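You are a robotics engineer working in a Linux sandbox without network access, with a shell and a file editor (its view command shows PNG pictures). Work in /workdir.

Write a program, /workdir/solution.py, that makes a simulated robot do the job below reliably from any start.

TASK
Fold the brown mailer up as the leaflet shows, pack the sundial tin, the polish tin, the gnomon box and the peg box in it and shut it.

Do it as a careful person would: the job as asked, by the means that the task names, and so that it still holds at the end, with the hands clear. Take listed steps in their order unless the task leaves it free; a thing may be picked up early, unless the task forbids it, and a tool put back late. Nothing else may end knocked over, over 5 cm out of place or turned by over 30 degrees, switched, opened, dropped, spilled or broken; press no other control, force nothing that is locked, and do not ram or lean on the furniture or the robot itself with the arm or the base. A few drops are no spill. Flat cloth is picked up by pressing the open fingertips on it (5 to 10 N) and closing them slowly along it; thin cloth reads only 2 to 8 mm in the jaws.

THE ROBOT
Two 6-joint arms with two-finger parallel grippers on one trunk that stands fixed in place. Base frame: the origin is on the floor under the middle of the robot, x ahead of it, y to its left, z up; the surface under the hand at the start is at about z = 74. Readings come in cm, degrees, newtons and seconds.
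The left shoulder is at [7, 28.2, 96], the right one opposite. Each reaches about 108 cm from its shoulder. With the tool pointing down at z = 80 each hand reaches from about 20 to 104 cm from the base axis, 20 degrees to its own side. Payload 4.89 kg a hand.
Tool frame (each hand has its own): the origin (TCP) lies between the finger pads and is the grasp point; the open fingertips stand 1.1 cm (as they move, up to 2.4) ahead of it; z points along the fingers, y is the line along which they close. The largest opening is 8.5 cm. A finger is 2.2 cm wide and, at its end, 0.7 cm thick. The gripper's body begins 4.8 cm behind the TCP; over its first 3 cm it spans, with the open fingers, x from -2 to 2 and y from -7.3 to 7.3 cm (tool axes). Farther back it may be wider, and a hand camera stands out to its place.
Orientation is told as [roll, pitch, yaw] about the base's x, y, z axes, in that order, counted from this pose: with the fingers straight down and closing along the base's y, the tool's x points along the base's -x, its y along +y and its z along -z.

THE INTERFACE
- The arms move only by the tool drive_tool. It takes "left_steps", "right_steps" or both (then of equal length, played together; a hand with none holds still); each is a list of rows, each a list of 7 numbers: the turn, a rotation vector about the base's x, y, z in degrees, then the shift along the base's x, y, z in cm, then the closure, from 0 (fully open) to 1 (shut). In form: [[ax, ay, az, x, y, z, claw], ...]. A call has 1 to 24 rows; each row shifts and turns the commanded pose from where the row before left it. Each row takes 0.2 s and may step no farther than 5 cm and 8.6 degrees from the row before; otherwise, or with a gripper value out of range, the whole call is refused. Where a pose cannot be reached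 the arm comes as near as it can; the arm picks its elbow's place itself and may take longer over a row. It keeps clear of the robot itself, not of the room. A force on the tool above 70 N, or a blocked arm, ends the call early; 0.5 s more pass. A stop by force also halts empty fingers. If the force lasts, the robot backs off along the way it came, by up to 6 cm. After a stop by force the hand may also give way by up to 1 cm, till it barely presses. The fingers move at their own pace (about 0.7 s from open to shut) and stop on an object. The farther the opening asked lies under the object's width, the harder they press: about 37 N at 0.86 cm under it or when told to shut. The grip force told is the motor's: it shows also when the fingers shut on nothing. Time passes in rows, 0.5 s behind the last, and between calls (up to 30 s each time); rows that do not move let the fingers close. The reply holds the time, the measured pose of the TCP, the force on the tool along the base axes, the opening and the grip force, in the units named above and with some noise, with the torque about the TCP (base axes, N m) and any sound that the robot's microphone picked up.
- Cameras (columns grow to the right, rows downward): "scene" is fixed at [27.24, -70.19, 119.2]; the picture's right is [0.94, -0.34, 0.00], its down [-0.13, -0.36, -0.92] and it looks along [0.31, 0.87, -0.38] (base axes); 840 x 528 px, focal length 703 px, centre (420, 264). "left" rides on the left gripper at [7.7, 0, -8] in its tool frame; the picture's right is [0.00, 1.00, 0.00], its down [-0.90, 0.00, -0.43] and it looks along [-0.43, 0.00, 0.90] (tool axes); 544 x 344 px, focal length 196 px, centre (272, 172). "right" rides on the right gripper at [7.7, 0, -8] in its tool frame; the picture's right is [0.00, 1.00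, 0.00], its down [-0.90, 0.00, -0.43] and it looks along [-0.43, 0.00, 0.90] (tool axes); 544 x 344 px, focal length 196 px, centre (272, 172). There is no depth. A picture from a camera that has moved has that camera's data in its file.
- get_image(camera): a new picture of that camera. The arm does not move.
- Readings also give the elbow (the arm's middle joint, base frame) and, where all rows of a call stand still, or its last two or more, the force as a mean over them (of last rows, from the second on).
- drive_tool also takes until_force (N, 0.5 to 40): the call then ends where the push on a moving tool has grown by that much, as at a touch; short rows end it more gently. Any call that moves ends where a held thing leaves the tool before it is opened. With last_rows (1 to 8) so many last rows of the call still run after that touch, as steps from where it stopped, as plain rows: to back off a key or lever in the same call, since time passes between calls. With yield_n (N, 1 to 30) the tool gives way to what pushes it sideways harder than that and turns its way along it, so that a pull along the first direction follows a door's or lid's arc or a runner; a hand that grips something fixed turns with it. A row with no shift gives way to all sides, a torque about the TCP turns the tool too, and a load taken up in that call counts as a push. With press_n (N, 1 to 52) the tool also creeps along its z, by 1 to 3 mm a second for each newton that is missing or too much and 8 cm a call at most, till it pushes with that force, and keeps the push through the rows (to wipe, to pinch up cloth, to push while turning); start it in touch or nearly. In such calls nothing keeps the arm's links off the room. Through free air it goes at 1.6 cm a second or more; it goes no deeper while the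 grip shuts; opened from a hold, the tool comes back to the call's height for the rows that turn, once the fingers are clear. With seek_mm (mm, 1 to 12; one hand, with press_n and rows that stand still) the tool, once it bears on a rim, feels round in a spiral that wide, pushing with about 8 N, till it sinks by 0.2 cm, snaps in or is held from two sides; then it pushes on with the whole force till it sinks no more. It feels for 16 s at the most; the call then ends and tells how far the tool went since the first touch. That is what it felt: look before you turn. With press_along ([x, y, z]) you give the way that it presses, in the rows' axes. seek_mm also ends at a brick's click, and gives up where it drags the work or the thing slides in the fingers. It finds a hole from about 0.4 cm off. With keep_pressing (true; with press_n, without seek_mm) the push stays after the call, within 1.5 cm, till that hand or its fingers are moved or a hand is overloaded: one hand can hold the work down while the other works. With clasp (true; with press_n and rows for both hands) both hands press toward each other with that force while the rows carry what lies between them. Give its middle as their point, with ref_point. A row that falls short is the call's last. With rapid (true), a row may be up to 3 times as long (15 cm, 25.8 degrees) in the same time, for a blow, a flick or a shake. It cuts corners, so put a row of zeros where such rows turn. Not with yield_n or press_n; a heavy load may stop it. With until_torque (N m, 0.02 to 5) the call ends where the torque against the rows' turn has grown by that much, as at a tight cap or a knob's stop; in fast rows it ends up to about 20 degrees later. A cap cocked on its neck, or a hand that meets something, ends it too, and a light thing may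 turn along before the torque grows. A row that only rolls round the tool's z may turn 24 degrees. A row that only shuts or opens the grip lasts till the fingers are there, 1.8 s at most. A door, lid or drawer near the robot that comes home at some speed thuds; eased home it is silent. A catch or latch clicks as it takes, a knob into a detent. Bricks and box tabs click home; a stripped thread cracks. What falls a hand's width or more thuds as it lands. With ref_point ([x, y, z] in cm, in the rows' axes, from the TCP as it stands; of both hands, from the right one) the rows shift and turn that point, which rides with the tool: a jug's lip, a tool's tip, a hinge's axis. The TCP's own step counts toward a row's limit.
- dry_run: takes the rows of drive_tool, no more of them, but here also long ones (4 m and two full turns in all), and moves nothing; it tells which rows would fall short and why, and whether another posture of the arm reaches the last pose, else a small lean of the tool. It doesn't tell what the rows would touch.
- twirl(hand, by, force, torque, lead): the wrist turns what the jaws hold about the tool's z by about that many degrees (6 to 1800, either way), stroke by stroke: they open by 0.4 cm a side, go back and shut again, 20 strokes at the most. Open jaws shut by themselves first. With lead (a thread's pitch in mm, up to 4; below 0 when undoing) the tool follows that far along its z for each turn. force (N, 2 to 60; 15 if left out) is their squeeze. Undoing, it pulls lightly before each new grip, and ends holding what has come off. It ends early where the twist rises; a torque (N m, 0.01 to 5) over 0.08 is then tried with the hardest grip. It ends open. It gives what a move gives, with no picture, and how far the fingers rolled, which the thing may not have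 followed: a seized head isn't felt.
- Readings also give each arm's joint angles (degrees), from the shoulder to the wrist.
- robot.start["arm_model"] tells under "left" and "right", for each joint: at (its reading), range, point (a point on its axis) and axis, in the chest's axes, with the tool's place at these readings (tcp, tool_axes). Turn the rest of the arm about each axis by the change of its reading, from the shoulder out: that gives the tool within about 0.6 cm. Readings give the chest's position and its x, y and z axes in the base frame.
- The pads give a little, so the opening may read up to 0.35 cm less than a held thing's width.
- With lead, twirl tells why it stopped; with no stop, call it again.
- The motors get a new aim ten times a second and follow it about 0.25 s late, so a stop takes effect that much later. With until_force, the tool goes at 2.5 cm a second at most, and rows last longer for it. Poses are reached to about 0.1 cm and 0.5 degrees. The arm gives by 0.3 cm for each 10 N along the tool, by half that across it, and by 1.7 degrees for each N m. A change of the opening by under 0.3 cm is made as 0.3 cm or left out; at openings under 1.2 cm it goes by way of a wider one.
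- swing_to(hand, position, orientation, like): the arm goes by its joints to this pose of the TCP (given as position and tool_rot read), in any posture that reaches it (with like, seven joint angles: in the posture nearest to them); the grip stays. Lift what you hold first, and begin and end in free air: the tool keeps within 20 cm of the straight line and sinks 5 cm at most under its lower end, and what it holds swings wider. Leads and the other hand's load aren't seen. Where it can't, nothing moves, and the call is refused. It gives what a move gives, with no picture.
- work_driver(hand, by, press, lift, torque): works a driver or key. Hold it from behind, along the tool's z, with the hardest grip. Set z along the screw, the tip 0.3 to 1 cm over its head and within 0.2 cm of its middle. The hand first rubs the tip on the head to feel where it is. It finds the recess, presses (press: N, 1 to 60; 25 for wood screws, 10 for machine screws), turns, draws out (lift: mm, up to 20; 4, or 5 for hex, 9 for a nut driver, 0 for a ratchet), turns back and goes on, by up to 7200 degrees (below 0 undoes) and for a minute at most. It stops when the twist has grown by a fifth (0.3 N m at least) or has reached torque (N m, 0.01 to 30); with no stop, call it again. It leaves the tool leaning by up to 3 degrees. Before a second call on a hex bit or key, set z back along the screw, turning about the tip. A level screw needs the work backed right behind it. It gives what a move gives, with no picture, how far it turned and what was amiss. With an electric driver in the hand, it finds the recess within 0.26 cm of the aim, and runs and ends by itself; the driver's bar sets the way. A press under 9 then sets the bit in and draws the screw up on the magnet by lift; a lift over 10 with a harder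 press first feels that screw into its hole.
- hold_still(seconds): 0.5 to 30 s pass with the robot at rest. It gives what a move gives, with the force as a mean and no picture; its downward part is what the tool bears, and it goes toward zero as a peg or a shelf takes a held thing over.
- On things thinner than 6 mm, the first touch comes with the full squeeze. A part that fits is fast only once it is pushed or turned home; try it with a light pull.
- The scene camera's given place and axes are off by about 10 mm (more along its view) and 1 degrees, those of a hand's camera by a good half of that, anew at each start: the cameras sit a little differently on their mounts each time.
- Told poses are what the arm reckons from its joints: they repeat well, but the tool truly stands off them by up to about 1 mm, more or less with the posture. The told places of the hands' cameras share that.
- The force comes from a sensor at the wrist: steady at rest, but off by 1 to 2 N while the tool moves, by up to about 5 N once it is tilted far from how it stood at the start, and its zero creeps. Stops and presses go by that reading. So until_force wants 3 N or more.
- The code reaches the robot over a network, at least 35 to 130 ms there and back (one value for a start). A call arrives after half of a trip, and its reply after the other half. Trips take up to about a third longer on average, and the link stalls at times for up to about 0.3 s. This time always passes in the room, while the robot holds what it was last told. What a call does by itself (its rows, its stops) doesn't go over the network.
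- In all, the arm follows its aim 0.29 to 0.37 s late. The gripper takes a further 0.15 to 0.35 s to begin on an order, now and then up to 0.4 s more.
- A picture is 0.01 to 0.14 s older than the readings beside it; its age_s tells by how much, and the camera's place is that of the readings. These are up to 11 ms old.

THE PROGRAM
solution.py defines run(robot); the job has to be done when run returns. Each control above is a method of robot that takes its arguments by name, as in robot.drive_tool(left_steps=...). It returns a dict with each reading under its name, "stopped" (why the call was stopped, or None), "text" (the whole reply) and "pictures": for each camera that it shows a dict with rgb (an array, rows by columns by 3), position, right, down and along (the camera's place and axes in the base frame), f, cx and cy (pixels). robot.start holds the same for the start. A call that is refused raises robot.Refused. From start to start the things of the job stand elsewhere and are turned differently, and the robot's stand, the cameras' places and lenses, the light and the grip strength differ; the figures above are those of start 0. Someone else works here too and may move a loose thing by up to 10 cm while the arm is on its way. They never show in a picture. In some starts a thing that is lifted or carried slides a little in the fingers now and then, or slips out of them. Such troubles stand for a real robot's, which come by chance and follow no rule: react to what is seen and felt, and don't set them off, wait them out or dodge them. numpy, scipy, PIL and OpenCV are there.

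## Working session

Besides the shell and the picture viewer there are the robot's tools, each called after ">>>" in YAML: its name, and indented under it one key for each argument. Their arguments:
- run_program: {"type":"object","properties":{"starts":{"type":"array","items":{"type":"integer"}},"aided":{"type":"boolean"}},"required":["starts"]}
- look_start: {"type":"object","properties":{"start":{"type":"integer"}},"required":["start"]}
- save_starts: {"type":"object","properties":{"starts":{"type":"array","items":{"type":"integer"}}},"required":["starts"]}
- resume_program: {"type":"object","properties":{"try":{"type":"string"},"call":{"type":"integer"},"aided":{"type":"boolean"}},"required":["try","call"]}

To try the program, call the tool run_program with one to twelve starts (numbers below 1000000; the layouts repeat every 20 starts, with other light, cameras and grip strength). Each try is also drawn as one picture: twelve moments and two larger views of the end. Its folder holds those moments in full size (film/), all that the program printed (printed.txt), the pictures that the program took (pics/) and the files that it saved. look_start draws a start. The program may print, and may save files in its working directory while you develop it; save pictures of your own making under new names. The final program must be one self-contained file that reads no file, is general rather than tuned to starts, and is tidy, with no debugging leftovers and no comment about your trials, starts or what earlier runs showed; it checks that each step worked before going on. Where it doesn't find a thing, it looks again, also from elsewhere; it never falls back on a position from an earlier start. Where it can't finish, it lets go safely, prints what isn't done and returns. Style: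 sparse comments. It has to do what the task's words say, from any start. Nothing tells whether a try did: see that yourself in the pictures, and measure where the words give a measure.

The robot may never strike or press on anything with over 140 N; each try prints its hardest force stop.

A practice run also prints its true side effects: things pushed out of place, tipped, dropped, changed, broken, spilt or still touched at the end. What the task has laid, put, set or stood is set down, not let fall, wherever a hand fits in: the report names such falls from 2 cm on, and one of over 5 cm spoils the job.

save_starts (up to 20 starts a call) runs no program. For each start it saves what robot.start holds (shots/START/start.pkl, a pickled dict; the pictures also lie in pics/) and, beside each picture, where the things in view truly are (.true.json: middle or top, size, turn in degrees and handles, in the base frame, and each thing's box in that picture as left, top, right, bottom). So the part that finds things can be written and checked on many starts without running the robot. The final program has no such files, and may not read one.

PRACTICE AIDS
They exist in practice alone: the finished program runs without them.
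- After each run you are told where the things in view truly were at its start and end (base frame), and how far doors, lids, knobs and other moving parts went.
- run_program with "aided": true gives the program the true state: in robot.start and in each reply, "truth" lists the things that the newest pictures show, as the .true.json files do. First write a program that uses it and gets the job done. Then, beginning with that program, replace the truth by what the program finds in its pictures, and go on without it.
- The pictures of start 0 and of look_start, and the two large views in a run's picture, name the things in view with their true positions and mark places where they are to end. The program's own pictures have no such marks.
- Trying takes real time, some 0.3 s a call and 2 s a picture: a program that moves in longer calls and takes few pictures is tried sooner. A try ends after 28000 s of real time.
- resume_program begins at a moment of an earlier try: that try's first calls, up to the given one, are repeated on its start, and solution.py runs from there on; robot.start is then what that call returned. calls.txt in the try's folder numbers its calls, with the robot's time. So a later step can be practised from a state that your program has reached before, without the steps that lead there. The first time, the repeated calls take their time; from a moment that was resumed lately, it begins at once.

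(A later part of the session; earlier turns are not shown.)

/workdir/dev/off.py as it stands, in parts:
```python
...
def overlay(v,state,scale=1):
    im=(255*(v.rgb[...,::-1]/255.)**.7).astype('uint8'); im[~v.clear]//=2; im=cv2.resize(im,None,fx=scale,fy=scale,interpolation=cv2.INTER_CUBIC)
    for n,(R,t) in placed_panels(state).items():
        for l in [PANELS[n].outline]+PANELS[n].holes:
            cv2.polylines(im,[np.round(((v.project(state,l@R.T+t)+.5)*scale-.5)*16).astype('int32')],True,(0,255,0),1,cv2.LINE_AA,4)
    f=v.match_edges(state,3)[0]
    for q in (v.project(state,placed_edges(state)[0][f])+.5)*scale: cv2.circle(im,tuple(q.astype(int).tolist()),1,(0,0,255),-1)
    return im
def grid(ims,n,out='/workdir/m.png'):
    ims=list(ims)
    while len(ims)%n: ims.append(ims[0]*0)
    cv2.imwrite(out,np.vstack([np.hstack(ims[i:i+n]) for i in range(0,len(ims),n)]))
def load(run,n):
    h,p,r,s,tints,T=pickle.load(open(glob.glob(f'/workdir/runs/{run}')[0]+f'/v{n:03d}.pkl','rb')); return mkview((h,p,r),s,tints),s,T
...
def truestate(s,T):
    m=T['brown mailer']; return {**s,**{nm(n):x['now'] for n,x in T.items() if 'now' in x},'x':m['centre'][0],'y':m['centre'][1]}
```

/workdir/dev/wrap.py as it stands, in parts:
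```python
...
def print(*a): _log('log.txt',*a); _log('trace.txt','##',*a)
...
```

```bash
cd /workdir && cat src/f_fold.py
```

```text
FINGERTIPS = np.array([(x, k * y, z) for x in (-1.1, 1.1) for k in (-1, 1) for y, z in ((0.45, 0), (1.25, -0.7))])
SIDEWAYS_STIFFNESS = 22
WALL_PARTS = ("outer", "strip", "inner", "front ear", "back ear")


class Bench:
    """Moves that the steps share, told in the mailer's frame."""

    def __init__(self, robot):
        self.arms = Arms(robot)
        self.eyes = Eyes(self.arms)

    @property
    def state(self):
        return self.eyes.state

    @property
    def axes(self):
        return turn(self.state["yaw"] * EZ)

    def at(self, point, z, x, gap, dx=0.0, dy=0.0):
        return tip_pose(to_base(self.state, point), self.axes @ frame(z, x), gap, dx, dy)

    def approach(self, ways):
        """Go through the poses, feeling for anything in the way on the last stretch."""
        self.arms.move({hand: way[:-1] for hand, way in ways.items()}, 3)
        before = {hand: self.arms.force(hand) for hand in ways}
        touched = self.arms.move({hand: way[-1] for hand, way in ways.items()}, 0.5, until_force=7)
        if touched or any(np.linalg.norm(self.arms.force(hand) - before[hand]) > 5 for hand in ways):
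            raise Blocked("something is in the way")
        for hand in ways:
            self.arms.settle(hand)

    def hold(self, hand, point, lean, press, out=None, gap=4, dx=1.1):
        """Hold the mailer down with the fingertips, the hand leaning out of the other one's way."""
        out = SIDE[hand] * EX if out is None else out
        c, s = cs(lean)
        touch = self.at(point, -s * out - c * EZ, out, gap, dx)
        self.approach({hand: [shifted(touch, (10 - point[2]) * EZ), shifted(touch, 0.6 * EZ)]})
        self.arms.go(hand, shifted(touch, -press * EZ), 0.2)
        if self.arms.lag(hand)[2] < 0.25:
            raise Trouble("the holding hand met nothing")

    def hold_and_confirm(self, hand, *how, **options):
        self.hold(hand, *how, **options)
        self.eyes.confirm(OTHER[hand])

    def back_off(self):
        """Draw both hands out the way they point, and up over the mailer."""
        for nearer in (0, 3, 6):
            ways = {}
            for hand in HANDS:
                pose = self.arms.goal[hand] = self.arms.aim[hand]
                lack = max(self.state["z"] + 25 - pose.p[2], 0)
                out = -min(lack, 8) * pose.R[:, 2] - nearer * EX * (pose.p[0] > 60)
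                ways[hand] = [shifted(pose, part * out) for part in (0.1, 0.2, 0.3, 0.5, 0.75, 1)]
                ways[hand].append(shifted(pose, out * (1, 1, 0) + lack * EZ))
            with suppress(Blocked):
                self.arms.move(ways)
                return


class Flap:
    """Works a flap from outside with the pad of one finger, in polar terms about the crease."""

    def __init__(self, bench, hand, hinge, out, length, camera_side):
        self.bench, self.arms, self.hand = bench, bench.arms, hand
        self.hinge, self.out, self.length, self.camera_side = vec(*hinge), out, length, camera_side
        self.tilt = 6
        self.held = self.arms.goal[OTHER[hand]]

    def at(self, r, angle, off=-CARD / 2, gap=4):
        c, s = cs(self.tilt)
        z = -s * self.out - c * EZ
        outer = np.sign(frame(z, self.camera_side)[:, 1] @ self.out)
        c, s = cs(angle)
        point = self.hinge + r * (c * self.out + s * EZ) + off * (c * EZ - s * self.out)
        return self.bench.at(point, z, self.camera_side, gap, dy=outer * gap / 2)

    def go(self, way, step=3.5, pushes=()):
        """Move the finger, while the holding hand leans against the given pushes."""
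        braces = [shifted(self.held, self.bench.axes @ self.out * push / SIDEWAYS_STIFFNESS) for push in pushes]
        self.arms.move({self.hand: way, **({OTHER[self.hand]: braces} if braces else {})}, step)

    def find_table(self):
        outside = self.length + 0.7
        self.bench.approach({self.hand: [self.at(outside, 0, 10), self.at(outside, 0, 0.5)]})
        free = self.arms.lag(self.hand)[2]
        self.go(self.at(outside, 0, -0.3 - self.hinge[2]), 0.1)
        self.hinge[2] += np.clip(self.arms.lag(self.hand)[2] - free - 0.3, -0.25, 0.25)

    def engage(self, push, off, brace=True):
        """Come down beside the flap and push on its edge."""
        def felt():
            return self.arms.force(self.hand) @ self.bench.axes @ self.out

        self.go(self.at(self.length + 0.6, 0, 0.4))
        self.go(self.at(self.length + 0.6, 0, off), 0.12)
        wanted, r = felt() + push, self.length - push / 25
        for _ in range(6):
            self.go(self.at(r, 0, off), 0.15, [push] * brace)
            if felt() > wanted - 1.5:
                break
            r -= min(0.3, (wanted - felt()) / SIDEWAYS_STIFFNESS)
        return r

    def stand_up(self, push, low):
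        """Bend the flap by its edge till it stays off the table, then get under it and raise it."""
        self.find_table()
        r = self.engage(push, -0.29)
        self.go([self.at(r - angle / 150, angle) for angle in range(5, 31, 5)])
        self.go([self.at(r, 22), self.at(self.length - 0.2, 18), self.at(self.length + 0.6, 16)], 0.4, [push, 0])
        r = self.engage(11, -0.25)
        angles = range(5, 91, 5)
        self.go([self.at(r, angle) for angle in angles], pushes=np.interp(angles, [35, 65], [9, 0]))
        self.go(self.at(low, 90), 0.5)


class Folder(Bench):
    """The folds of the leaflet."""

    def __init__(self, robot):
        super().__init__(robot)
        self.locked = set()

    def pinched_card(self, hand):
        return 0.12 < self.arms.measured(hand).gap < 0.7

    def raise_back(self, attempt):
        """The back wall has no free edge, so it is pulled up by the tuck flap."""
        self.hold_and_confirm("left", (-2, 17.5, CARD), 30, 1.6)
        flap = Flap(self, "right", (3, HALF_DEPTH + WALL + LID, CARD / 2), EY, TUCK, EX)
        flap.stand_up(11 + 3 * attempt, 2.5)
        flap.tilt = 0
        grip = flap.at(2.5, 90, 0, 0)
        flap.go([flap.at(2.5, 90, gap=gap) for gap in (3, 2, 1)] + [grip] * 5)
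        if not self.pinched_card("right"):
            flap.go([grip._replace(gap=4)] * 3)
            raise Trouble("the tuck flap did not come up")

        def pulled(angle):
            c, s = cs(angle)
            return shifted(grip, self.axes @ ((WALL + LID + 0.15) * vec(0, c, s) - (WALL + LID) * EY))

        self.arms.rise("left", 9)
        self.hold("left", (0, -4.5, CARD), 38, 1.1, out=-EY, gap=5)
        flap.go([pulled(angle) for angle in [*range(4, 101, 4), *range(102, 129, 2)]])
        self.arms.wait(15)
        flap.go([pulled(angle) for angle in range(122, 69, -4)])
        flap.go([pulled(70)._replace(gap=4)] * 3)
        self.arms.rise("right", 7)

    def raise_front(self, attempt):
        self.hold_and_confirm("left", (-4, 2.9, CARD), 30, 1.6)
        flap = Flap(self, "right", (3, -HALF_DEPTH, CARD / 2), -EY, WALL, EX)
        flap.stand_up(18 + 2 * attempt, 4.3)
        flap.go([flap.at(4.3, angle) for angle in range(95, 131, 5)])
        self.arms.wait(15)
        flap.go([flap.at(np.interp(angle, [60, 90], [6, 4.3]), angle) for angle in range(120, 50, -5)])

    def hold_floor(self, hand):
        self.hold_and_confirm(hand, (3 * SIDE[hand], 0, CARD), 20, 1.3)

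    def sweep_in(self, hand, hinge, stand, reach, angles, pointing, dwell):
        """Bend an ear or a wing inward with shut fingers; its wall stands at the angle stand."""
        k = SIDE[hand]
        c, s = cs(stand)
        up, inward = vec(0, np.sign(hinge[1]) * c, s), vec(0, -np.sign(hinge[1]) * s, c)

        def pose(angle, out=0):
            z = pointing(angle)
            c, s = cs(angle)
            push = c * inward - s * k * EX
            tips = FINGERTIPS @ frame(z, k * EX).T
            point = hinge + reach[0] * up + reach[1] * (c * k * EX + s * inward) - push * (CARD / 2 + max(tips @ push))
            point += up * max(0, 1.6 - point[2]) / up[2]
            return self.at(point + out * vec(k, 0, 0.7), z, k * EX, 0)

        first, peak, last = angles
        self.approach({hand: [pose(90, 10), pose(first, 6), pose(first)]})
        self.arms.go(hand, [pose(angle) for angle in np.linspace(first, peak, 13)], 0.7)
        self.arms.wait(dwell)
        self.arms.go(hand, [pose(angle) for angle in np.linspace(peak, last, 7)], 0.8)
        self.arms.go(hand, pose(last, 8), 3)

    def fold_ears(self, hand, attempt):
        k = SIDE[hand]
        self.hold_floor(OTHER[hand])
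        for wall, j in (("front", -1), ("back", 1)):
            def pointing(angle):
                return -0.55 * k, np.interp(angle, [-20, 30], [0, 0.25]) * (j > 0), -0.83

            hinge = vec(k * EAR_X, j * HALF_DEPTH, CARD / 2)
            self.sweep_in(hand, hinge, self.state[wall], (2.6, 3.8), (-32, 140, 65), pointing, 4 + 8 * attempt)

    def raise_side(self, hand, attempt):
        k = SIDE[hand]
        self.hold_floor(OTHER[hand])
        flap = Flap(self, hand, (15.5 * k, 0, 0), k * EX, 6.0, -EY)
        flap.find_table()
        r = flap.engage(9 + 2 * attempt, -0.22, brace=False)
        flap.go([flap.at(np.interp(angle, [15, 40], [r, r + 0.1]), angle) for angle in range(6, 43, 4)])
        flap.go([flap.at(r + 0.1, 36), flap.at(r + 0.3, 28), flap.at(6.6, 22)], 0.3)
        flap.tilt = 18
        r = flap.engage(6, -0.02, brace=False) + 15.5 - HALF_WIDTH
        flap.hinge[0] = k * HALF_WIDTH
        flap.go([flap.at(np.interp(angle, [0, 15, 45, 85], [r, r - 0.23, r - 0.58, 8.8]), angle, 0)
                 for angle in range(3, 94, 3)])
        self.arms.wait(8)
        flap.go([flap.at(np.interp(angle, [43, 47, 85], [13, 11.5, 8.8]), angle, 0) for angle in range(87, 42, -4)], 0.6)

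    def on_ears(self, hand, angle, dz, out=0.6):
        """Fingertips on the top edges of two ears whose walls stand at that angle."""
        k = SIDE[hand]
        c, s = cs(angle)
        y, z = HALF_DEPTH + 4.8 * c - 4.4 * s, CARD / 2 + 4.8 * s + 4.4 * c
        return self.at((k * (EAR_X + out), 0, z + dz), (-0.26 * k, 0, -0.97), k * EX, 2 * (y - 0.3))

    def close_on_ears(self, hand, start, depth):
        pose = partial(self.on_ears, hand)
        self.arms.go(hand, pose(start, -0.3), 0.15)
        angles = np.arange(90, start, -3)[::-1].repeat(3)
        self.arms.go(hand, [pose(angle, -0.3, max(0, 0.6 - 0.06 * row)) for row, angle in enumerate(angles)])
        self.arms.go(hand, pose(90, -depth, 0), 0.15)

    def draw_ears_together(self, hand):
        """Press on two ears and close the fingers, which brings the front and back walls upright."""
        start = np.clip((self.state["front"] + self.state["back"]) / 2, 62, 84)
        self.approach({hand: [self.on_ears(hand, start, 7), self.on_ears(hand, start, 0.8)]})
        self.close_on_ears(hand, start, 0.6)
        if self.arms.lag(hand)[2] < 0.2:
            raise Trouble("the fingers missed the ears")

    def press_wall(self, hand):
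        self.hold(hand, (9.1 * SIDE[hand], 0, RIM), 0, 1.1, dx=0)

    def straddle(self, hand, inner, outer, z):
        """Fingertips at that height on both sides of a side wall."""
        return self.at((SIDE[hand] * (inner + outer) / 2, -1, z), -EZ, -EY, outer - inner)

    def roll_over(self, hand):
        """Stand the outer wall up and roll the inner wall over the ears."""
        straddle, go = partial(self.straddle, hand), partial(self.arms.go, hand)

        def under(angle, dx=0, dz=0):
            c, s = cs(angle)
            inner = HALF_WIDTH + 12 * c + 1.4 + dx
            return straddle(inner, inner + 5.5, 12 * s - 1.7 + dz)

        def over(angle):
            c, s = cs(angle)
            outer = np.interp(angle, [20, 50], [10, 9.55])
            return straddle(8.64 - 3.3 * c - 0.15 * s, outer, 5.97 - 3.3 * s + 0.15 * c)

        if self.state[hand + " strip"] + self.state[hand + " inner"] < 60:
            self.approach({hand: [under(30, 1, 11), under(30, 1)]})
            go([under(angle) for angle in range(33, 91, 3)])
            go([straddle(9, 14.5, 8.5), straddle(5.6, 11.1, 6.9)], 0.5)
        else:
            self.approach({hand: [straddle(6.3, 14.8, 11), straddle(6.3, 14.8, 3.8)]})
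            go([straddle(1.3, 9.8, 3.8), straddle(1.3, 9.8, 5.4)], 0.4)
            go([straddle(inner, 10, 5.4) for inner in np.linspace(2, 5.4, 8)])
        go(straddle(5.4, 10.9, 5.2), 0.3)
        for angle in (20, 35, 50, 62):
            go([over(angle)] * 2, 0.3)

    def close_wall(self, hand):
        """Pinch the wall shut at its foot, where its tabs have to ride over the floor."""
        straddle, go = partial(self.straddle, hand), partial(self.arms.go, hand)
        go([straddle(6, 9.6, 2.8)] * 3 + [straddle(6, 9.6, 1.2)], 0.3)
        go([straddle(inner, 9.5, 1.1) for inner in (7, 7.5, 8, 8.5, 8.5) for _ in range(4)])
        go([straddle(7.2, 10.6, 1.1)] * 5 + [straddle(7.2, 10.6, 3.1)], 0.4)
        go([straddle(7.9, 9.6, 3.1)] * 4)

    def seat_tabs(self, hand):
        """Grip the wall near its top, which brings the tabs over their slots, and push it down."""
        straddle, go = partial(self.straddle, hand), partial(self.arms.go, hand)
        go([straddle(9, 9, 3.1)] * 6)
        go([straddle(9, 9, 1.6), straddle(9, 9, 2.7)], 0.2)
        go([straddle(7, 10.5, 2.7)] * 4)

    def lock_side(self, hand, attempt):
        """The tabs go home only while the front and back walls are upright to within a few degrees."""
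        other, wanted = OTHER[hand], 2 * len(self.locked) + 2
        if self.locked:
            self.press_wall(other)
            self.eyes.confirm(hand)
        else:
            self.draw_ears_together(other)
        if self.state[hand + " outer"] > 80:
            self.approach({hand: [self.straddle(hand, 6, 11, z) for z in (9, 3.1)]})
        else:
            self.roll_over(hand)
        for depth in (None, 0.3, 0.5):
            self.close_wall(hand)
            if depth and not self.locked:
                self.arms.go(other, [self.on_ears(other, 90, 0.8), self.on_ears(other, 82, 0.3)], 0.2)
                self.close_on_ears(other, 82, depth)
            self.seat_tabs(hand)
            if self.arms.clicks >= wanted:
                break
        self.arms.rise(hand, 6)
        self.press_wall(hand)
        if self.arms.clicks < wanted:
            raise Trouble("the tabs did not click in")
        self.locked.add(hand)
        self.eyes.fix({"front": 89.5, "back": 89})
        self.eyes.fix({f"{hand} {part}": 90 for part in WALL_PARTS})

    def fold_wing(self, hand, attempt):
        k = SIDE[hand]

        def pointing(angle):
            return -0.77 * k, np.interp(angle, [70, 150], [0, 0.4]), -0.64

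        self.hold_rim(OTHER[hand])
        stand = self.state["back"] + self.state["lid"]
        self.sweep_in(hand, vec(k * WING_X, 5.95, 5.95), stand, (3.8, 3.4), (-22, 163, 70), pointing, 2 + 8 * attempt)

    def hold_rim(self, hand):
        self.hold_and_confirm(hand, (9.47 * SIDE[hand], -1.5, RIM), 20, 1.15, dx=-0.5)

    @staticmethod
    def on_tuck(opening, bend, along, x):
        """A point along the tuck flap, the flap's direction and its outward normal."""
        c, s = cs(opening)
        c2, s2 = cs(opening - bend)
        return vec(x, 5.95 - LID * c - along * c2, 5.96 + LID * s + along * s2), vec(0, -c2, s2), vec(0, s2, c2)

    def fold_tuck(self, attempt):
        def pose(opening, bend, along, gap):
            point, direction, _ = self.on_tuck(opening, bend, along, 2.5)
            return self.at(point, -direction, EX, gap)

        self.hold_rim("left")
        self.approach({"right": [pose(92, 2, 9, 6), pose(92, 2, 1.6, 6)]})
        self.arms.go("right", [pose(92, 2, 1.6, gap) for gap in (5, 4, 3, 2, 1, 0, 0, 0, 0)])
        self.arms.go("right", [pose(92 + bend / 10, bend, 1.6, 0) for bend in range(8, 93, 6)])
        self.arms.wait(2 + 8 * attempt)
        self.arms.go("right", [pose(92 + (bend - 50) / 5, bend, 1.6, 0) for bend in range(86, 49, -6)])
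        self.arms.go("right", [pose(92, 50, 1.6, 2.5)] * 4 + [pose(92, 50, 7, 2.5)], 1.5)

    def shut_lid(self, attempt):
        """One finger lowers the lid while the other steers the tuck flap in behind the front wall."""
        def on_lid(opening, back, off=0.0):
            point, _, normal = self.on_tuck(opening, 0, -back, 1)
            return point + normal * (CARD / 2 + off)

        def rear_finger(point, lean, gap):
            c, s = cs(lean)
            return self.at(point, (0, -s, -c), EX, gap, dy=-gap / 2)

        def both_fingers(opening, bend, along=2.8, off=0.0):
            rear = on_lid(opening, 4)
            point, _, normal = self.on_tuck(opening, bend, along, 1)
            span = point + normal * (CARD / 2 + off) - rear
            return rear_finger(rear, np.degrees(np.arctan2(span[2], -span[1])), np.linalg.norm(span))

        def go(way, step=3.5):
            self.arms.go("right", way, step)

        self.hold_rim("left")
        start, peak = np.clip(90 - self.state["lid"], 40, 90), 122 + 4 * attempt
        self.approach({"right": [shifted(rear_finger(on_lid(start, 2, 1.5), 0, 8.4), up * EZ) for up in (9, 0)]})
        go([rear_finger(on_lid(opening, 2), np.interp(opening, [35, 60], [15, 0]), 8.4)
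            for opening in np.arange(37, start, 3)[::-1]], 0.6)
        go([both_fingers(35, 40, 3.2, 0.5)] * 2, 0.5)
        go([both_fingers(35, bend) for bend in range(50, peak + 1, 4) for _ in range(2)])
        go([both_fingers(opening, peak - max(0, 23 - opening)) for opening in range(34, 16, -1)])
        go([rear_finger(on_lid(17, 4), lean, gap) for lean, gap in ((-22, 4.4), (-20, 4.9), (-14, 5.5), (-8, 6), (-2, 7), (3, 8))])
        go([rear_finger(on_lid(opening, 2.5), 3, 8) for opening in (10, 4, -3.5)], 0.2)
        self.arms.wait(10)
```

```bash
cd /workdir && cat src/g_job.py; cat dev/wrap.py; cat dev/off.py
```

```text
CARRY = 2.6
OVER_RIM = RIM + 1.5
FACING = -90
ARM_BASE = {"left": vec(6, 42), "right": vec(6, -42)}
ARM_REACH = 91
# Here a hand that leans toward the robot would meet its own arm.
CRAMPED = np.any([distance_from(base + (9.5, 0)) < 27 for base in ARM_BASE.values()], 0)


def tray_lean(y):
    """How far a hand in the tray leans forward to stay clear of the lid."""
    return np.interp(y, [-2.2, 2.6], [4, 20])


def half_extent(item, yaw):
    return abs(item_corners(item) @ turn(yaw * EZ).T).max(0)[:2]


def tray_place(item, yaw):
    half = half_extent(item, yaw)
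    return np.clip((item.x, item.y), vec(-7.7, -4.3) + half, vec(7.7, 5.3) - half)


def leaning(heading, lean):
    """Tool axes with the camera toward the heading, leaning the same way."""
    side = vec(*cs(heading), 0)
    c, s = cs(lean)
    return frame(-s * side - c * EZ, side)


def work_zone(state):
    """The table that the mailer and the fingers need while it is folded."""
    boxes = ((23, -14, 24), (11, -18.5, 35), (29, -3, 3))
    return map_mask(to_base(state, [(-x, low, 0), (x, low, 0), (x, high, 0), (-x, high, 0)]) for x, low, high in boxes)


class Job(Folder):
    """Makes room, turns the blank to the robot, folds it, packs it and shuts it."""

    def __init__(self, robot):
        super().__init__(robot)
        self.load = self.place = None
        self.trail, self.packed = [], []

    def stand_aside(self, hand):
        self.arms.go(hand, shifted(self.eyes.homes()[hand], -14 * SIDE[hand] * EY))

    def grip_heading(self, item):
        spot = self.eyes.spots[item]
        if not is_round(item):
            return 180 + wrap(spot.yaw, 180)

        def room(heading):
            fingers = [spot.p[:2] + k * (item.width / 2 + 1.6) * vec(*cs(heading + 90)) for k in (-1, 1)]
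            return min([2.5] + [np.linalg.norm(finger - there.p[:2]) - item_radius(other)
                                for other, there in self.eyes.spots.items() if other != item for finger in fingers])

        return max((180, 150, 210, 120, 240, 90), key=room)

    def gripping(self, hand, item):
        return self.arms.reply[hand + "_grip_force"] > 4 and abs(self.arms.measured(hand).gap - item.width) < 0.5

    def lay_flat(self, hand, item, spot):
        """Tip an item that stands on its edge over, toward the mailer and the middle of the table."""
        R = leaning(180 + wrap(spot.yaw, 180), 0)
        way = R[:, 1] * np.sign(R[:, 1] @ (to_base(self.state, PIVOT) - spot.p))

        def pose(along, up):
            return tip_pose(spot.p + along * way + (item.width - 1.1 + up) * EZ, R, 0)

        self.approach({hand: [pose(-3.2, 6)] * 4 + [pose(-3.2, 0)]})
        self.arms.go(hand, pose(1.5, 0), 0.3)

    def nearer_hand(self, item):
        return "left" if self.eyes.spots[item].p[1] > self.place[1] else "right"

    def pick(self, hand, item, lean):
        def pose(height, gap):
            R = leaning(self.grip_heading(item), lean)
            return tip_pose(self.eyes.spots[item].p + height * EZ, R, item.width)._replace(gap=min(gap, OPEN))

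        self.stand_aside(OTHER[hand])
        self.arms.go(hand, pose(24, OPEN))
        for aside in (0, 3, -3):
            before = self.eyes.spots[item]
            view = self.eyes.views_from({hand: shifted(pose(9, OPEN), aside * EY)})
            spot = self.eyes.sighting(item, view, before.p[2] - self.state["z"])
            self.eyes.spots[item] = spot or before
            if spot and np.linalg.norm(spot.p - before.p) < 1.5:
                break
        else:
            raise Trouble(f"the {item.name} is not where it was")
        if spot.on_edge:
            self.lay_flat(hand, item, spot)
            raise Trouble(f"the {item.name} stood on its edge")
        self.approach({hand: [pose(4, item.width + 2.2)] * 2 + [pose(0.75, item.width + 2.2)]})
        self.arms.go(hand, [pose(0.75, item.width + extra) for extra in (1.6, 1, 0.5, -0.4, -0.4, -0.4, -0.4)])
        if not self.gripping(hand, item):
            self.arms.go(hand, [pose(0.75, item.width + 2.2)] * 3)
            raise Trouble(f"the fingers missed the {item.name}")
        self.load, self.trail = (hand, item), [pose(0.75 + CARRY, item.width - 0.4)]
        self.arms.go(hand, self.trail, 0.5)
        return hand

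    def carry(self, hand, item, way):
        for pose in way:
            self.arms.go(hand, pose, 1.5)
            if not self.gripping(hand, item):
                raise Trouble(f"the {item.name} slipped out")
            self.trail.append(pose)

    def held_pose(self, hand, item, foot, R):
        return tip_pose(foot + 0.75 * EZ, R, item.width)._replace(gap=self.arms.goal[hand].gap)

    def set_down(self, hand, item, foot):
        """Lower the held item, and let go once it stands."""
        goal = self.held_pose(hand, item, foot, self.arms.goal[hand].R)
        if not self.arms.go(hand, shifted(goal, 1.2 * EZ), 0.3, until_force=4):
            self.arms.go(hand, shifted(goal, -0.5 * EZ), 0.12, until_force=4)
        if not self.gripping(hand, item):
            raise Trouble(f"the {item.name} slipped out")
        if self.arms.goal[hand].p[2] > goal.p[2] + 2.3:
            raise Blocked("something is in the way")
        self.arms.go(hand, [self.arms.goal[hand]._replace(gap=item.width + 0.8)] * 4)
        self.load = None
        self.eyes.spots[item] = Spot(foot, np.degrees(np.arctan2(goal.R[1, 0], goal.R[0, 0])))

    def let_go(self):
        """Put a held item back, open fingers that pinch the card, and draw both hands away."""
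        if self.load and self.gripping(*self.load):
            hand, item = self.load
            with suppress(Trouble):
                self.carry(hand, item, self.trail[::-1])
                self.set_down(hand, item, self.eyes.spots[item].p)
        for hand in HANDS:
            gap = self.arms.measured(hand).gap
            if 0.12 < gap < 2.5 and self.arms.reply[hand + "_grip_force"] > 4:
                with suppress(Blocked):
                    self.arms.go(hand, [self.arms.aim[hand]._replace(gap=gap + 2)] * 3)
        self.back_off()

    def put_aside(self, item, zone):
        hand, spots = self.nearer_hand(item), self.eyes.spots
        avoid = [zone, CRAMPED, abs(MAP_Y - self.place[1]) < 20, distance_from(ARM_BASE[hand]) > ARM_REACH]
        avoid += [distance_from(spot.p) < item_radius(other) + 2 for other, spot in spots.items() if other != item]
        foot = self.eyes.table.parking(item, spots[item], np.any(avoid, 0))
        lean = np.interp(spots[item].p[0], [30, 42], [-12, 0])
        try:
            self.pick(hand, item, lean)
            self.carry(hand, item, [self.held_pose(hand, item, foot + CARRY * EZ, leaning(180, lean))])
            self.set_down(hand, item, foot)
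            self.back_off()
        except Trouble as trouble:
            print(f"Putting the {item.name} aside: {trouble}.")
            self.let_go()
            self.eyes.find_items(ITEMS)

    def clear_away(self, zone):
        """Put aside the items that lie in the zone."""
        room = distance_to(zone)
        for _ in range(4 * len(ITEMS)):
            crowded = [item for item, spot in self.eyes.spots.items()
                       if room.flat[distance_from(spot.p).argmin()] < item_radius(item) + 0.5]
            if not crowded:
                return
            self.put_aside(crowded[0], zone)
        raise Trouble(f"the {crowded[0].name} is still in the way")

    def slide(self, shift, angle):
        """Press on the flat card with both hands, and shift it and turn it about its pivot."""
        pivot, middle = to_base(self.state, PIVOT), to_base(self.state, (0, 2, CARD))
        touches = {}
        for hand in HANDS:
            out = turn(-angle / 2 * EZ) @ EY * -SIDE[hand]
            touches[hand] = tip_pose(middle + 11.5 * out, leaning(180 - angle / 2, 0), 1.5)
        self.arms.move({hand: shifted(pose, 22 * EZ) for hand, pose in touches.items()})
        self.approach({hand: [shifted(pose, 5 * EZ), shifted(pose, 0.6 * EZ)] for hand, pose in touches.items()})
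        self.arms.move({hand: shifted(pose, -0.4 * EZ) for hand, pose in touches.items()}, 0.15)
        self.eyes.confirm(*HANDS)

        def moved(pose, part):
            spin = turn(part * angle * EZ)
            return Pose(pivot + part * shift + spin @ (pose.p - pivot) - 0.4 * EZ, spin @ pose.R, pose.gap)

        self.eyes.state = slid(self.state, 0.9 * shift, 0.9 * angle)
        self.arms.move({hand: [moved(pose, part / 8) for part in range(1, 9)] for hand, pose in touches.items()}, 0.6)

    def bring_to(self, x, y, then=None, slack=1):
        """Lay the mailer square to the robot with its floor at (x, y), and leave room for it at (then, y) too."""
        self.place = x, y
        goal = {**self.state, "x": x, "y": y, "yaw": FACING}
        for _ in range(12):
            shift, angle = to_base(goal, PIVOT) - to_base(self.state, PIVOT), wrap(FACING - self.state["yaw"])
            if max(abs(shift[0]) / 0.8, abs(shift[1]) / 1.2, abs(angle) / 3) < slack:
                return self.clear_away(work_zone(self.state))
            way = [slid(self.state, part * shift, 0) for part in np.linspace(0, 1, 6)]
            way += [slid(self.state, shift, part * angle) for part in np.linspace(0, 1, 19)]
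            swept = distance_to(np.any([footprint(state) for state in way], 0)) < 1.5
            self.clear_away(swept | work_zone(goal) | work_zone({**goal, "x": then or x}))
            try:
                far = np.linalg.norm(shift) > 3 and abs(angle) > 25
                self.slide(shift, 0 if far else angle / np.ceil(abs(angle) / 62 + 1e-6))
            except Trouble as trouble:
                print(f"Sliding the mailer: {trouble}.")
            self.back_off()
            self.eyes.look()
        raise Trouble("the mailer would not slide into place")

    def place_for_back(self):
        table = self.eyes.table
        y = np.clip(table.right_end + 38, 0 if table.edge < 45 else -4, 5)
        x = max(38.5, table.edge + 7, min(52.5, table.depth_at(y) - 35.5))
        self.bring_to(x, y, max(x, table.edge + 15))

    def place_for_front(self):
        self.bring_to(max(self.place[0], self.eyes.table.edge + 15), self.place[1])

    def keep_in_place(self):
        if all(self.state[side + " outer"] < 10 for side in HANDS):
            self.bring_to(*self.place, slack=4)
        self.clear_away(work_zone(self.state))

    def push_out(self, hand, item, spot, way):
        """Push an item toward a side wall with the back of a finger."""
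        def pose(along, z):
            x = spot.p[0] + np.sign(way[0]) * (along - half_extent(item, spot.yaw)[0] - 1.25)
            return tip_pose(to_base(self.state, (x, spot.p[1], z)), self.axes @ leaning(-90, tray_lean(spot.p[1])), 0)

        self.approach({hand: [pose(-0.5, z) for z in (20, RIM + 1, 3, 1)]})
        self.arms.go(hand, [pose(abs(way[0]), 1), pose(abs(way[0]) - 0.5, 1)], 0.2)

    def drag(self, hand, item, spot, way):
        """Slide an item over the tray's floor by pressing on its top."""
        def pose(point, z):
            R = self.axes @ leaning(-90, tray_lean(max(start[1], end[1])))
            return tip_pose(to_base(self.state, (*point, z)), R, 1.3, 1.1)

        start, top = np.clip(spot.p, (-6, -3.3), (6, 3.2)), CARD + item.height
        end = start + way
        self.approach({hand: [pose(start, z) for z in (20, RIM + 2, RIM)]})
        if self.arms.go(hand, pose(start, top + 0.3), 0.25, until_force=4):
            top += (self.arms.goal[hand].p - pose(start, top).p)[2]
        self.arms.go(hand, pose(start, top - 0.3), 0.12)
        self.arms.go(hand, pose(end, top - 0.3), 0.25)
        self.arms.go(hand, pose(end, top + 1), 0.3)

    def within(self, spot, x, y):
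        return (abs(to_mailer(self.state, spot.p)[:2]) < (x, y)).all()

    def in_tray(self, hand):
        """The items seen in the tray, each with its place and turn in the mailer's frame."""
        self.eyes.look()
        self.stand_aside(OTHER[hand])
        found = {}
        for aside in (0, 5, -5):
            views = self.eyes.views_from({hand: self.at((aside, 4, 26), -EZ, -EY, OPEN)})
            for item in ITEMS:
                for spot in (self.eyes.sighting(item, views, CARD), glimpse(item, views[0], self.state)):
                    if spot and self.within(spot, HALF_WIDTH, HALF_DEPTH):
                        found.setdefault(item, Spot(to_mailer(self.state, spot.p)[:2], spot.yaw - self.state["yaw"]))
            if all(item in found for item in self.packed):
                break
        return found

    def arrange(self, hand):
        """Slide the packed items to their places, clear of where the wings and the tuck flap go."""
        for _ in range(4):
            found = self.in_tray(hand)
            self.packed = list(found)
            ways = {item: tray_place(item, spot.yaw) - spot.p for item, spot in found.items()}
            item = max(ways, key=lambda one: np.linalg.norm(ways[one]), default=None)
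            if not item or np.linalg.norm(ways[item]) < 0.55:
                return
            spot, way = found[item], ways[item]
            if not is_round(item) and way[0] * np.sign(item.x) > 0.3 and abs(spot.p[0] + way[0]) > 3:
                self.push_out(hand, item, spot, way)
            else:
                self.drag(hand, item, spot, way)
            self.back_off()

    def pull_clear(self, hand, item):
        """Drag an item away from the mailer, so that the fingers fit round it."""
        spot, k = self.eyes.spots[item], SIDE[hand]
        x, y, _ = to_mailer(self.state, spot.p)
        way = self.axes @ EX * (23 * k - x)
        self.hold(hand, (x + 0.7 * k, y, item.width if spot.on_edge else item.height), 25, 0.5, gap=1.3)
        self.arms.go(hand, shifted(self.arms.goal[hand], way), 0.4)
        self.eyes.spots[item] = spot._replace(p=spot.p + way)
        self.back_off()

    def put_in(self, item):
        def over(x, y, z):
            R = self.axes @ leaning(-90, tray_lean(item.set_y))
            return self.held_pose(hand, item, to_base(self.state, (x, y, z)), R)

        self.clear_away(CRAMPED)
        hand = self.nearer_hand(item)
        if self.within(self.eyes.spots[item], 19, 14):
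            self.pull_clear(hand, item)
        self.pick(hand, item, tray_lean(item.set_y))
        k, (x, y, _) = SIDE[hand], to_mailer(self.state, self.eyes.spots[item].p)
        out = max(k * x, np.interp(y, [-12, -2], [16, 24]))
        self.carry(hand, item, [over(out * k, y, CARRY), over(24 * k, -2, CARRY)])
        self.eyes.confirm(OTHER[hand])
        self.carry(hand, item, [over(16 * k, -2, CARRY), over(15 * k, -2, OVER_RIM), over(item.set_x, item.set_y, OVER_RIM)])
        self.set_down(hand, item, to_base(self.state, (item.set_x, item.set_y, CARD)))
        self.packed.append(item)
        self.back_off()

    def pack(self):
        for _ in range(4 * len(ITEMS)):
            item = next(item for item in ITEMS if item not in self.packed)
            expected = self.packed + [item]
            for action in (partial(self.put_in, item), partial(self.arrange, "left" if item.x < 0 else "right")):
                try:
                    action()
                except Trouble as trouble:
                    print(f"Packing the {item.name}: {trouble}.")
                    self.let_go()
            unseen = [one for one in expected if one not in self.packed]
            self.eyes.find_items(unseen)
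            self.packed += [one for one in unseen if self.within(self.eyes.spots[one], HALF_WIDTH, HALF_DEPTH)]
            if len(self.packed) == len(ITEMS):
                return
        raise Trouble(f"the {item.name} did not get into the tray")

    def fold(self, action, hoped, slack, *otherwise, prepare=lambda: None, proof=lambda: True):
        """Repeat a fold until its angles are seen to be within slack of those hoped for."""
        for attempt in range(4):
            prepare()
            try:
                action(attempt)
                self.back_off()
            except Trouble as trouble:
                print(f"Folding the {next(iter(hoped))}: {trouble}.")
                self.let_go()
            self.eyes.look(hoped, *otherwise)
            if proof() and all(self.state[name] > angle - slack for name, angle in hoped.items()):
                return
        raise Trouble("the fold did not hold")

    def steps(self):
        def folding(*how, **options):
            return partial(self.fold, *how, **options)

        sides = HANDS[::-1]
        yield "find the things", self.eyes.survey
        yield "raise the back wall", folding(self.raise_back, {"back": 67, "tuck": 0}, 12, prepare=self.place_for_back)
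        yield "raise the front wall", folding(self.raise_front, {"front": 69}, 12, prepare=self.place_for_front)
        for side in sides:
            action, ears = partial(self.fold_ears, side), {side + " front ear": 80, side + " back ear": 80}
            yield f"fold the {side} ears in", folding(action, ears, 20, prepare=self.keep_in_place)
        for side in sides:
            action, wall = partial(self.raise_side, side), {side + " outer": 48, side + " strip": 8, side + " inner": 4}
            yield f"raise the {side} wall", folding(action, wall, 15, prepare=self.keep_in_place)
        for side in sides:
            names = [f"{side} {part}" for part in WALL_PARTS]
            upright, sprung = dict.fromkeys(names + ["front", "back"], 89), dict(zip(names, (50, 57, 57)))
            action, clicked = partial(self.lock_side, side), partial(self.locked.issuperset, [side])
            yield f"lock the {side} wall", folding(action, upright, 15, sprung, proof=clicked)
        yield "pack the tins and the boxes", self.pack
        for side in HANDS:
            yield f"fold the {side} wing", folding(partial(self.fold_wing, side), {side + " wing": 88}, 12)
        yield "fold the tuck flap", folding(self.fold_tuck, {"tuck": 50}, 20)
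        yield "shut the lid", folding(self.shut_lid, {"lid": 90, "tuck": 90}, 10)


def run(robot):
    job = Job(robot)
    steps = list(job.steps())
    for done, (name, step) in enumerate(steps):
        try:
            step()
        except Exception as trouble:
            print(f"Could not {name}: {trouble}.")
            print("Not done: " + "; ".join(name for name, _ in steps[done:]) + ".")
            with suppress(robot.Refused):
                job.let_go()
            return
    print("The mailer is folded, packed and shut.")

# ---- development wrapper: logging only ----
import builtins,pickle,base64,zlib,traceback,sys,time
np.set_printoptions(precision=2,suppress=True,linewidth=250)
_T={};_J=[];_V=[];_old={}
def _log(f,*a):
    with open(f,'a') as o: builtins.print(f"{_J[0].arms.reply['time_s']:.0f}" if _J else '',*a,file=o)
def print(*a): _log('log.txt',*a); _log('trace.txt','##',*a)
def _ab(n): return ''.join(w[0] for w in n.split()) if ' ' in n else n
def _nm(n):
    return n[13:].replace(' wall top',' strip').replace(' wall','').replace(' lid wing',' wing').replace(' flap','')
def _note(o):
    t=o.get('truth')
    if t:
        for x in (t['things'] if isinstance(t,dict) else t): _T[x['name']]=dict(x,t=o.get('time_s',_J[0].arms.reply['time_s'] if _J else 0))
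class _Rob:
    def __init__(s,r): s.r=r; s.start=r.start; s.Refused=r.Refused; s.n=0; _note(r.start)
    def get_image(s,**k):
        o=s.r.get_image(**k); s.n+=1; _note(o); j=_J[0]
        pickle.dump((k['camera'],dict(o['pictures'][k['camera']]),{a:b for a,b in j.arms.reply.items() if a not in('truth','pictures')},dict(j.state),dict(j.eyes.tints),dict(_T)),open(f'v{s.n:03d}.pkl','wb'))
        return o
    def hold_still(s,**k):
        o=s.r.hold_still(**k); s.n+=1; _note(o); return o
    def drive_tool(s,**k):
        o=s.r.drive_tool(**k); s.n+=1; _note(o); j=_J[0]; j.arms.reply=o
        f=sys._getframe(1)
        while f.f_code.co_name in('send','move','go','rise'): f=f.f_back
        r=f'c{s.n} {f.f_code.co_name}'
        for h in HANDS:
            if h+'_steps' in k:
                m=j.arms.measured(h); r+=f" |{h[0]}{to_mailer(j.state,m.p+m.R[:,2]*tip_length(m.gap))} F{np.round(j.arms.force(h)@j.axes).astype(int)} g{m.gap}"+(f" G{o[h+'_grip_force']:.0f}" if o[h+'_grip_force']>2 else '')
        A={_ab(_nm(n)):round(x['now']) for n,x in _T.items() if 'now' in x and abs(x['now']-_old.get(_ab(_nm(n)),0))>1.5}; _old.update(A)
        snd=[l[:110] for l in o['text'].split('\n') if not l.startswith(('left','right','chest','time','stopped'))]
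        _log('trace.txt',r,*[f'{a}={b}' for a,b in A.items()],(o['stopped'] or '')[:70],*snd)
        if snd or 'limit' in (o['stopped'] or ''): _log('log.txt',r,(o['stopped'] or '')[:70],*snd)
        return o
def _cmp(s):
    now=_J[0].arms.reply['time_s']; tr={_nm(n):x['now'] for n,x in _T.items() if 'now' in x and x['t']>now-4}; r=f"({s['x']:.1f},{s['y']:.1f},{wrap(s['yaw']):.1f})"
    if 'brown mailer' in _T:
        m=_T['brown mailer']; r+=f" err({s['x']-m['centre'][0]:.2f},{s['y']-m['centre'][1]:.2f},{wrap(s['yaw']-m['yaw']):.1f})"
    last=_old.setdefault('cmp',{}); out=[]
    for n in PANELS:
        if abs(s[n]-last.get(n,0))>2.5 or abs(s[n]-tr.get(n,s[n]))>3: out.append(f"{_ab(n)}{s[n]:.0f}"+(f"/{tr[n]:.0f}" if n in tr else '')); last[n]=s[n]
    return r+' '+' '.join(out)
_fit=fit_outline; _sh=[]
def fit_outline(*a,**k):
    f=_fit(*a,**k); _sh.append(round(float(f.share),2)); return f
def _after(cls,name,fn):
    old=getattr(cls,name)
    def new(s,*a,**k):
        r=old(s,*a,**k); fn(s,r,*a); return r
    setattr(cls,name,new)
def _looked(s,*a): print(f'  look c{s.arms.robot.n}',_sh,_cmp(s.state)); _sh.clear()
_after(Eyes,'look',_looked)
_after(Eyes,'survey',lambda s,r:(_looked(s),print(f"  z{s.state['z']:.2f} edge {s.table.edge:.1f} right {s.table.right_end:.1f} depth {s.table.depth_at(0):.1f}")))
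def _sighted(s,r,item,views,*a):
    t=_T.get(item.name); _log('trace.txt','sight',item.name,len(views),r and (r.p,round(float(r.miss),2)),r and t and ('err',r.p+[0,0,item.height/2]-t['centre'],round(wrap(r.yaw-t['yaw'],180))))
_after(Eyes,'sighting',_sighted)
_after(Job,'set_down',lambda s,r,h,it,foot,*a:print('  set',it.name,foot,_T.get(it.name,{}).get('centre','')))
_after(Job,'in_tray',lambda s,r,h:print('  tray',*[f"{i.name[:3]}{np.round(q.p,1)}e{np.linalg.norm(q.p-to_mailer(s.state,vec(*_T[i.name]['centre']))[:2]) if i.name in _T else 0:.1f}"+('' if is_round(i) else f'y{wrap(q.yaw-90,180):.0f}') for i,q in r.items()]))
_after(Flap,'find_table',lambda s,r:_log('trace.txt','hinge',s.hinge))
def run(robot):
    robot=_Rob(robot); job=Job(robot); _J.append(job); first=0
    if RESUME:
        first,robot.n,d=pickle.loads(zlib.decompress(base64.b64decode(RESUME))); e=job.eyes
        e.state,e.tints=d['state'],d['tints']; e.spots={i:Spot(*d['spots'][i.name]) for i in ITEMS}; e.table=Table.__new__(Table); e.table.__dict__.update(d['table']); job.locked.update(h for h in HANDS if e.state[h+' outer']>80); job.arms.clicks=2*len(job.locked); job.place=e.state['x'],e.state['y']
        for h in job.locked: e.fix({'front':89.5,'back':89,**{f"{h} {p}":90 for p in ("outer","strip","inner","front ear","back ear")}})
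    for i,(name,step) in list(enumerate(job.steps()))[first:LAST]:
        e=job.eyes
        if i: pickle.dump((i,robot.n,dict(state=e.state,tints=e.tints,spots={k.name:tuple(v) for k,v in e.spots.items()},table=e.table.__dict__)),open(f'step{i}.pkl','wb'))
        print(f'STEP {i} c{robot.n}',name)
        try: step()
        except Exception as t:
            print('FAILED',repr(t) if isinstance(t,Trouble) else traceback.format_exc()); return
    print('END',*[(i.name[:3],to_mailer(job.state,vec(*_T[i.name]['centre']))) for i in ITEMS if i.name in _T])
import glob,pickle,sys,time
for _f in sorted(glob.glob('/workdir/src/*.py')): exec(compile(open(_f).read(),_f,'exec'))
np.set_printoptions(precision=2,suppress=True,linewidth=200)
class FakeRobot:
    def __init__(s,r): s.start=r
def mkview(rec,state,tints):
    h,p,r=rec[:3]; v=View(h,p,robot_balls(Arms(FakeRobot(r)),h),state,tints.get(h)); tints.setdefault(h,v.tint); v.rgb=p['rgb']; return v
def true_pose(T):
    m=T['brown mailer']; a=m['yaw']; c=np.array(m['centre'][:2]); num=den=0
    for n,off in(('front wall',-90),('lid',90),('tuck flap',90),('left inner wall',180),('right inner wall',0),('left wall top',180),('right wall top',0),('left outer wall',180),('right outer wall',0)):
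        if 'brown mailer '+n in T:
            d=np.array(T['brown mailer '+n]['centre'][:2])-c; w=d@d; num+=w*wrap(np.degrees(np.arctan2(d[1],d[0]))-off-a); den+=w
    return vec(*c,a+num/(den+30))
def overlay(v,state,scale=1):
    im=(255*(v.rgb[...,::-1]/255.)**.7).astype('uint8'); im[~v.clear]//=2; im=cv2.resize(im,None,fx=scale,fy=scale,interpolation=cv2.INTER_CUBIC)
    for n,(R,t) in placed_panels(state).items():
        for l in [PANELS[n].outline]+PANELS[n].holes:
            cv2.polylines(im,[np.round(((v.project(state,l@R.T+t)+.5)*scale-.5)*16).astype('int32')],True,(0,255,0),1,cv2.LINE_AA,4)
    f=v.match_edges(state,3)[0]
    for q in (v.project(state,placed_edges(state)[0][f])+.5)*scale: cv2.circle(im,tuple(q.astype(int).tolist()),1,(0,0,255),-1)
    return im
def grid(ims,n,out='/workdir/m.png'):
    ims=list(ims)
    while len(ims)%n: ims.append(ims[0]*0)
    cv2.imwrite(out,np.vstack([np.hstack(ims[i:i+n]) for i in range(0,len(ims),n)]))
def load(run,n):
    h,p,r,s,tints,T=pickle.load(open(glob.glob(f'/workdir/runs/{run}')[0]+f'/v{n:03d}.pkl','rb')); return mkview((h,p,r),s,tints),s,T
def nm(n): return n[13:].replace(' wall top',' strip').replace(' wall','').replace(' lid wing',' wing').replace(' flap','')
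def truestate(s,T):
    m=T['brown mailer']; return {**s,**{nm(n):x['now'] for n,x in T.items() if 'now' in x},'x':m['centre'][0],'y':m['centre'][1]}
```

```bash
cd /workdir && cat G; grep -n "STEP 13" -A40 runs/050_start49/trace.txt | cut -c1-260; cat runs/050_start49/log.txt | tail -8; grep -n "^58[0-9]\|^59[0-9]\|^60" runs/050_start49/calls.txt | cut -c1-250; ls runs/050_start49/film
```

```text
#!/bin/bash
# ./G [glob] [file] : logs of the last batch
n=$(ls /workdir/runs | tail -1 | cut -c1-3)
for d in /workdir/runs/${1:-${n}_*}; do echo "== $(basename $d)"; cat $d/${2:-log}.txt | sed 's/  */ /g; s/\[ /[/g; s/ \]/]/g; s/array//g' | tr -d "'"; done
690:1245 ## STEP 13 c581 shut the lid
691-1248 c582 approach |l[-9.91 -1.5   9.84] F[0 0 1] g4.06 
692-1250 c583 approach |l[-9.95 -1.45  6.53] F[ 0 -1  1] g4.06 
693-1253 c584 hold |l[-9.84 -1.45  5.76] F[-1 -5 27] g4.13 G6 
694-1255 c586 approach |r[ 1.01  3.35 24.41] F[0 0 0] g8.5 
695-1259 c587 approach |r[ 1.    3.4  15.47] F[-1  0  0] g8.5 
696-1266 c588 shut_lid |r[ 0.99 -5.56 13.14] F[1 0 3] g8.5 lw=88 lid=40 tuck=48 stopped in row 21 (left hand): the held thing left the tool; the comma
697-1266 c589 shut_lid |l[-9.86 -1.64  5.71] F[-4 -7 28] g4.21 G7 |r[ 0.96 -5.61 13.04] F[ 1 -2  7] g8.5 G6 
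698-1269 c590 shut_lid |r[ 1.09 -3.41 11.63] F[ 3 -3  6] g7.06 G4 lid=64 tuck=1 
699-1272 c591 shut_lid |r[ 0.99 -2.92 10.58] F[ 0 -2  3] g5.5 G3 lid=67 tuck=12 stopped in row 14 (right hand): the held thing left the tool; the comm
700-1278 c592 shut_lid |l[-9.93 -1.51  4.84] F[ 0 -1  0] g4.02 |r[ 1.01 -1.88 10.09] F[0 0 0] g3.71 tuck=26 stopped in row 24 (right hand): the held thing left the tool; the comm
701-1280 c593 shut_lid |l[-9.93 -1.51  4.83] F[-1 -1  1] g4.02 |r[ 1.01 -1.88 10.12] F[0 1 0] g3.71 
702-1284 c594 shut_lid |r[ 1.01 -2.9   7.45] F[-1  1  0] g4.06 lid=74 tuck=31 
703-1286 c595 shut_lid |r[ 0.92 -5.19  8.56] F[0 0 1] g8.07 
704-1291 c596 shut_lid |r[ 0.98 -6.94  5.85] F[0 0 2] g8.07 lid=81 tuck=36 
705-1305 c598 back_off |l[-12.65  -1.53  22.93] F[ 0 -1  0] g4.02 |r[ 1.   -6.59 23.8 ] F[0 0 0] g8.07 lid=50 tuck=30 
706-1307 c599 views_from |l[-16.26  -2.96  26.02] F[ 0 -1  1] g8.5 |r[15.32 -4.56 26.02] F[-1  0  1] g8.5 
707-1307 sight sundial tin 2 None None
708-1307 sight polish tin 2 None None
709-1307 sight gnomon box 2 None None
710-1307 sight peg box 2 None None
711-1307 ##   look c601 [0.87, 0.11, 0.72, 0.61] (51.2,-0.9,-87.9) err(-0.07,0.03,-0.9) lid88/50 tuck86/30 li90/87
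712-1307 ## END ('sun', array([5.69, 1.36, 1.2 ])) ('pol', array([ 6.21, -3.57,  1.2 ])) ('gno', array([-5.46,  0.27,  1.1 ])) ('peg', array([-0.43, -1.72,  1.1 ]))
1178   look c550 [0.85, 0.81] (44.3,-0.5,-87.1) err(-0.05,0.06,-0.1) tuck0/5 lw89/85 ls90/93
1178 STEP 11 c550 fold the right wing
1210   look c565 [0.8, 0.87] (44.2,-0.5,-87.3) err(0.02,0.07,0.7) tuck0/5 lw89/85 ls90/93 li90/86 rw90/87
1210 STEP 12 c565 fold the tuck flap
1245   look c581 [0.83, 0.88] (44.3,-0.6,-87.1) err(-0.03,0.05,0.9) tuck50/49 lw88/85 ls90/93 li90/86 rw90/87
1245 STEP 13 c581 shut the lid
1307   look c601 [0.87, 0.11, 0.72, 0.61] (51.2,-0.9,-87.9) err(-0.07,0.03,-0.9) lid88/50 tuck86/30 li90/87
1307 END ('sun', array([5.69, 1.36, 1.2 ])) ('pol', array([ 6.21, -3.57,  1.2 ])) ('gno', array([-5.46,  0.27,  1.1 ])) ('peg', array([-0.43, -1.72,  1.1 ]))
60:60 98.8 s get_image
580:580 1244.8 s get_image
581:581 1244.9 s get_image
582:582 1247.6 s drive_tool
583:583 1249.8 s drive_tool
584:584 1252.9 s drive_tool
585:585 1253.0 s get_image
586:586 1255.1 s drive_tool
587:587 1259.4 s drive_tool
588:588 1265.5 s drive_tool
589:589 1266.4 s drive_tool
590:590 1269.2 s drive_tool
591:591 1272.3 s drive_tool
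592:592 1278.4 s drive_tool
593:593 1279.5 s drive_tool
594:594 1284.5 s drive_tool
595:595 1286.5 s drive_tool
596:596 1291.4 s drive_tool
597:597 1301.9 s hold_still
598:598 1304.6 s drive_tool
599:599 1306.8 s drive_tool
600:600 1306.8 s get_image
601:601 1306.9 s get_image
00_0s.png
01_38s.png
02_88s.png
03_131s.png
04_187s.png
05_300s.png
06_425s.png
07_663s.png
08_777s.png
09_913s.png
10_1128s.png
11_1307s.png
```

```bash
cd /workdir && cat > dev/q.py <<'E'
exec(open('/workdir/dev/off.py').read())
ims=[]
for n in (600,601):
    v,s,T=load('050_start49',n); t=truestate(s,T)
    ims.append(overlay(v,t,2))
print({k:round(float(x),1) for k,x in t.items()})
print({k:round(float(x),1) for k,x in s.items()})
print(T['brown mailer'])
grid(ims,2)
E
python3 dev/q.py
```

```text
{'x': 51.3, 'y': -0.9, 'z': 74.0, 'yaw': 272.9, 'floor': 0.0, 'front': 89.8, 'back': 89.4, 'lid': 50.5, 'tuck': 29.6, 'left front ear': 89.5, 'left back ear': 89.5, 'left wing': 87.8, 'left outer': 89.5, 'left strip': 92.5, 'left inner': 86.8, 'right front ear': 89.5, 'right back ear': 89.5, 'right wing': 87.8, 'right outer': 89.5, 'right strip': 90.7, 'right inner': 88.5, 'left dx': 0.2, 'left dy': -0.5, 'left dz': -0.1, 'left rx': -0.2, 'left ry': 0.6, 'left rz': -0.5, 'right dx': 0.2, 'right dy': 0.5, 'right dz': -1.3, 'right rx': -0.1, 'right ry': 0.2, 'right rz': -0.2}
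{'x': 44.3, 'y': -0.6, 'z': 74.0, 'yaw': 272.9, 'floor': 0.0, 'front': 89.5, 'back': 89.0, 'lid': -0.5, 'tuck': 50.5, 'left front ear': 90.0, 'left back ear': 90.0, 'left wing': 88.4, 'left outer': 90.0, 'left strip': 90.0, 'left inner': 90.0, 'right front ear': 90.0, 'right back ear': 90.0, 'right wing': 90.1, 'right outer': 90.0, 'right strip': 90.0, 'right inner': 90.0, 'left dx': 0.2, 'left dy': -0.5, 'left dz': -0.1, 'left rx': -0.2, 'left ry': 0.6, 'left rz': -0.5, 'right dx': 0.2, 'right dy': 0.5, 'right dz': -1.3, 'right rx': -0.1, 'right ry': 0.2, 'right rz': -0.2}
{'name': 'brown mailer', 'centre': [51.3, -0.9, 74.1], 'size': [18.6, 11.8, 0.3], 'yaw': -87.0, 'tilt': 0, 'foot_top_z': [74.0, 74.3], 't': 1306.8}
```

View /workdir/m.png

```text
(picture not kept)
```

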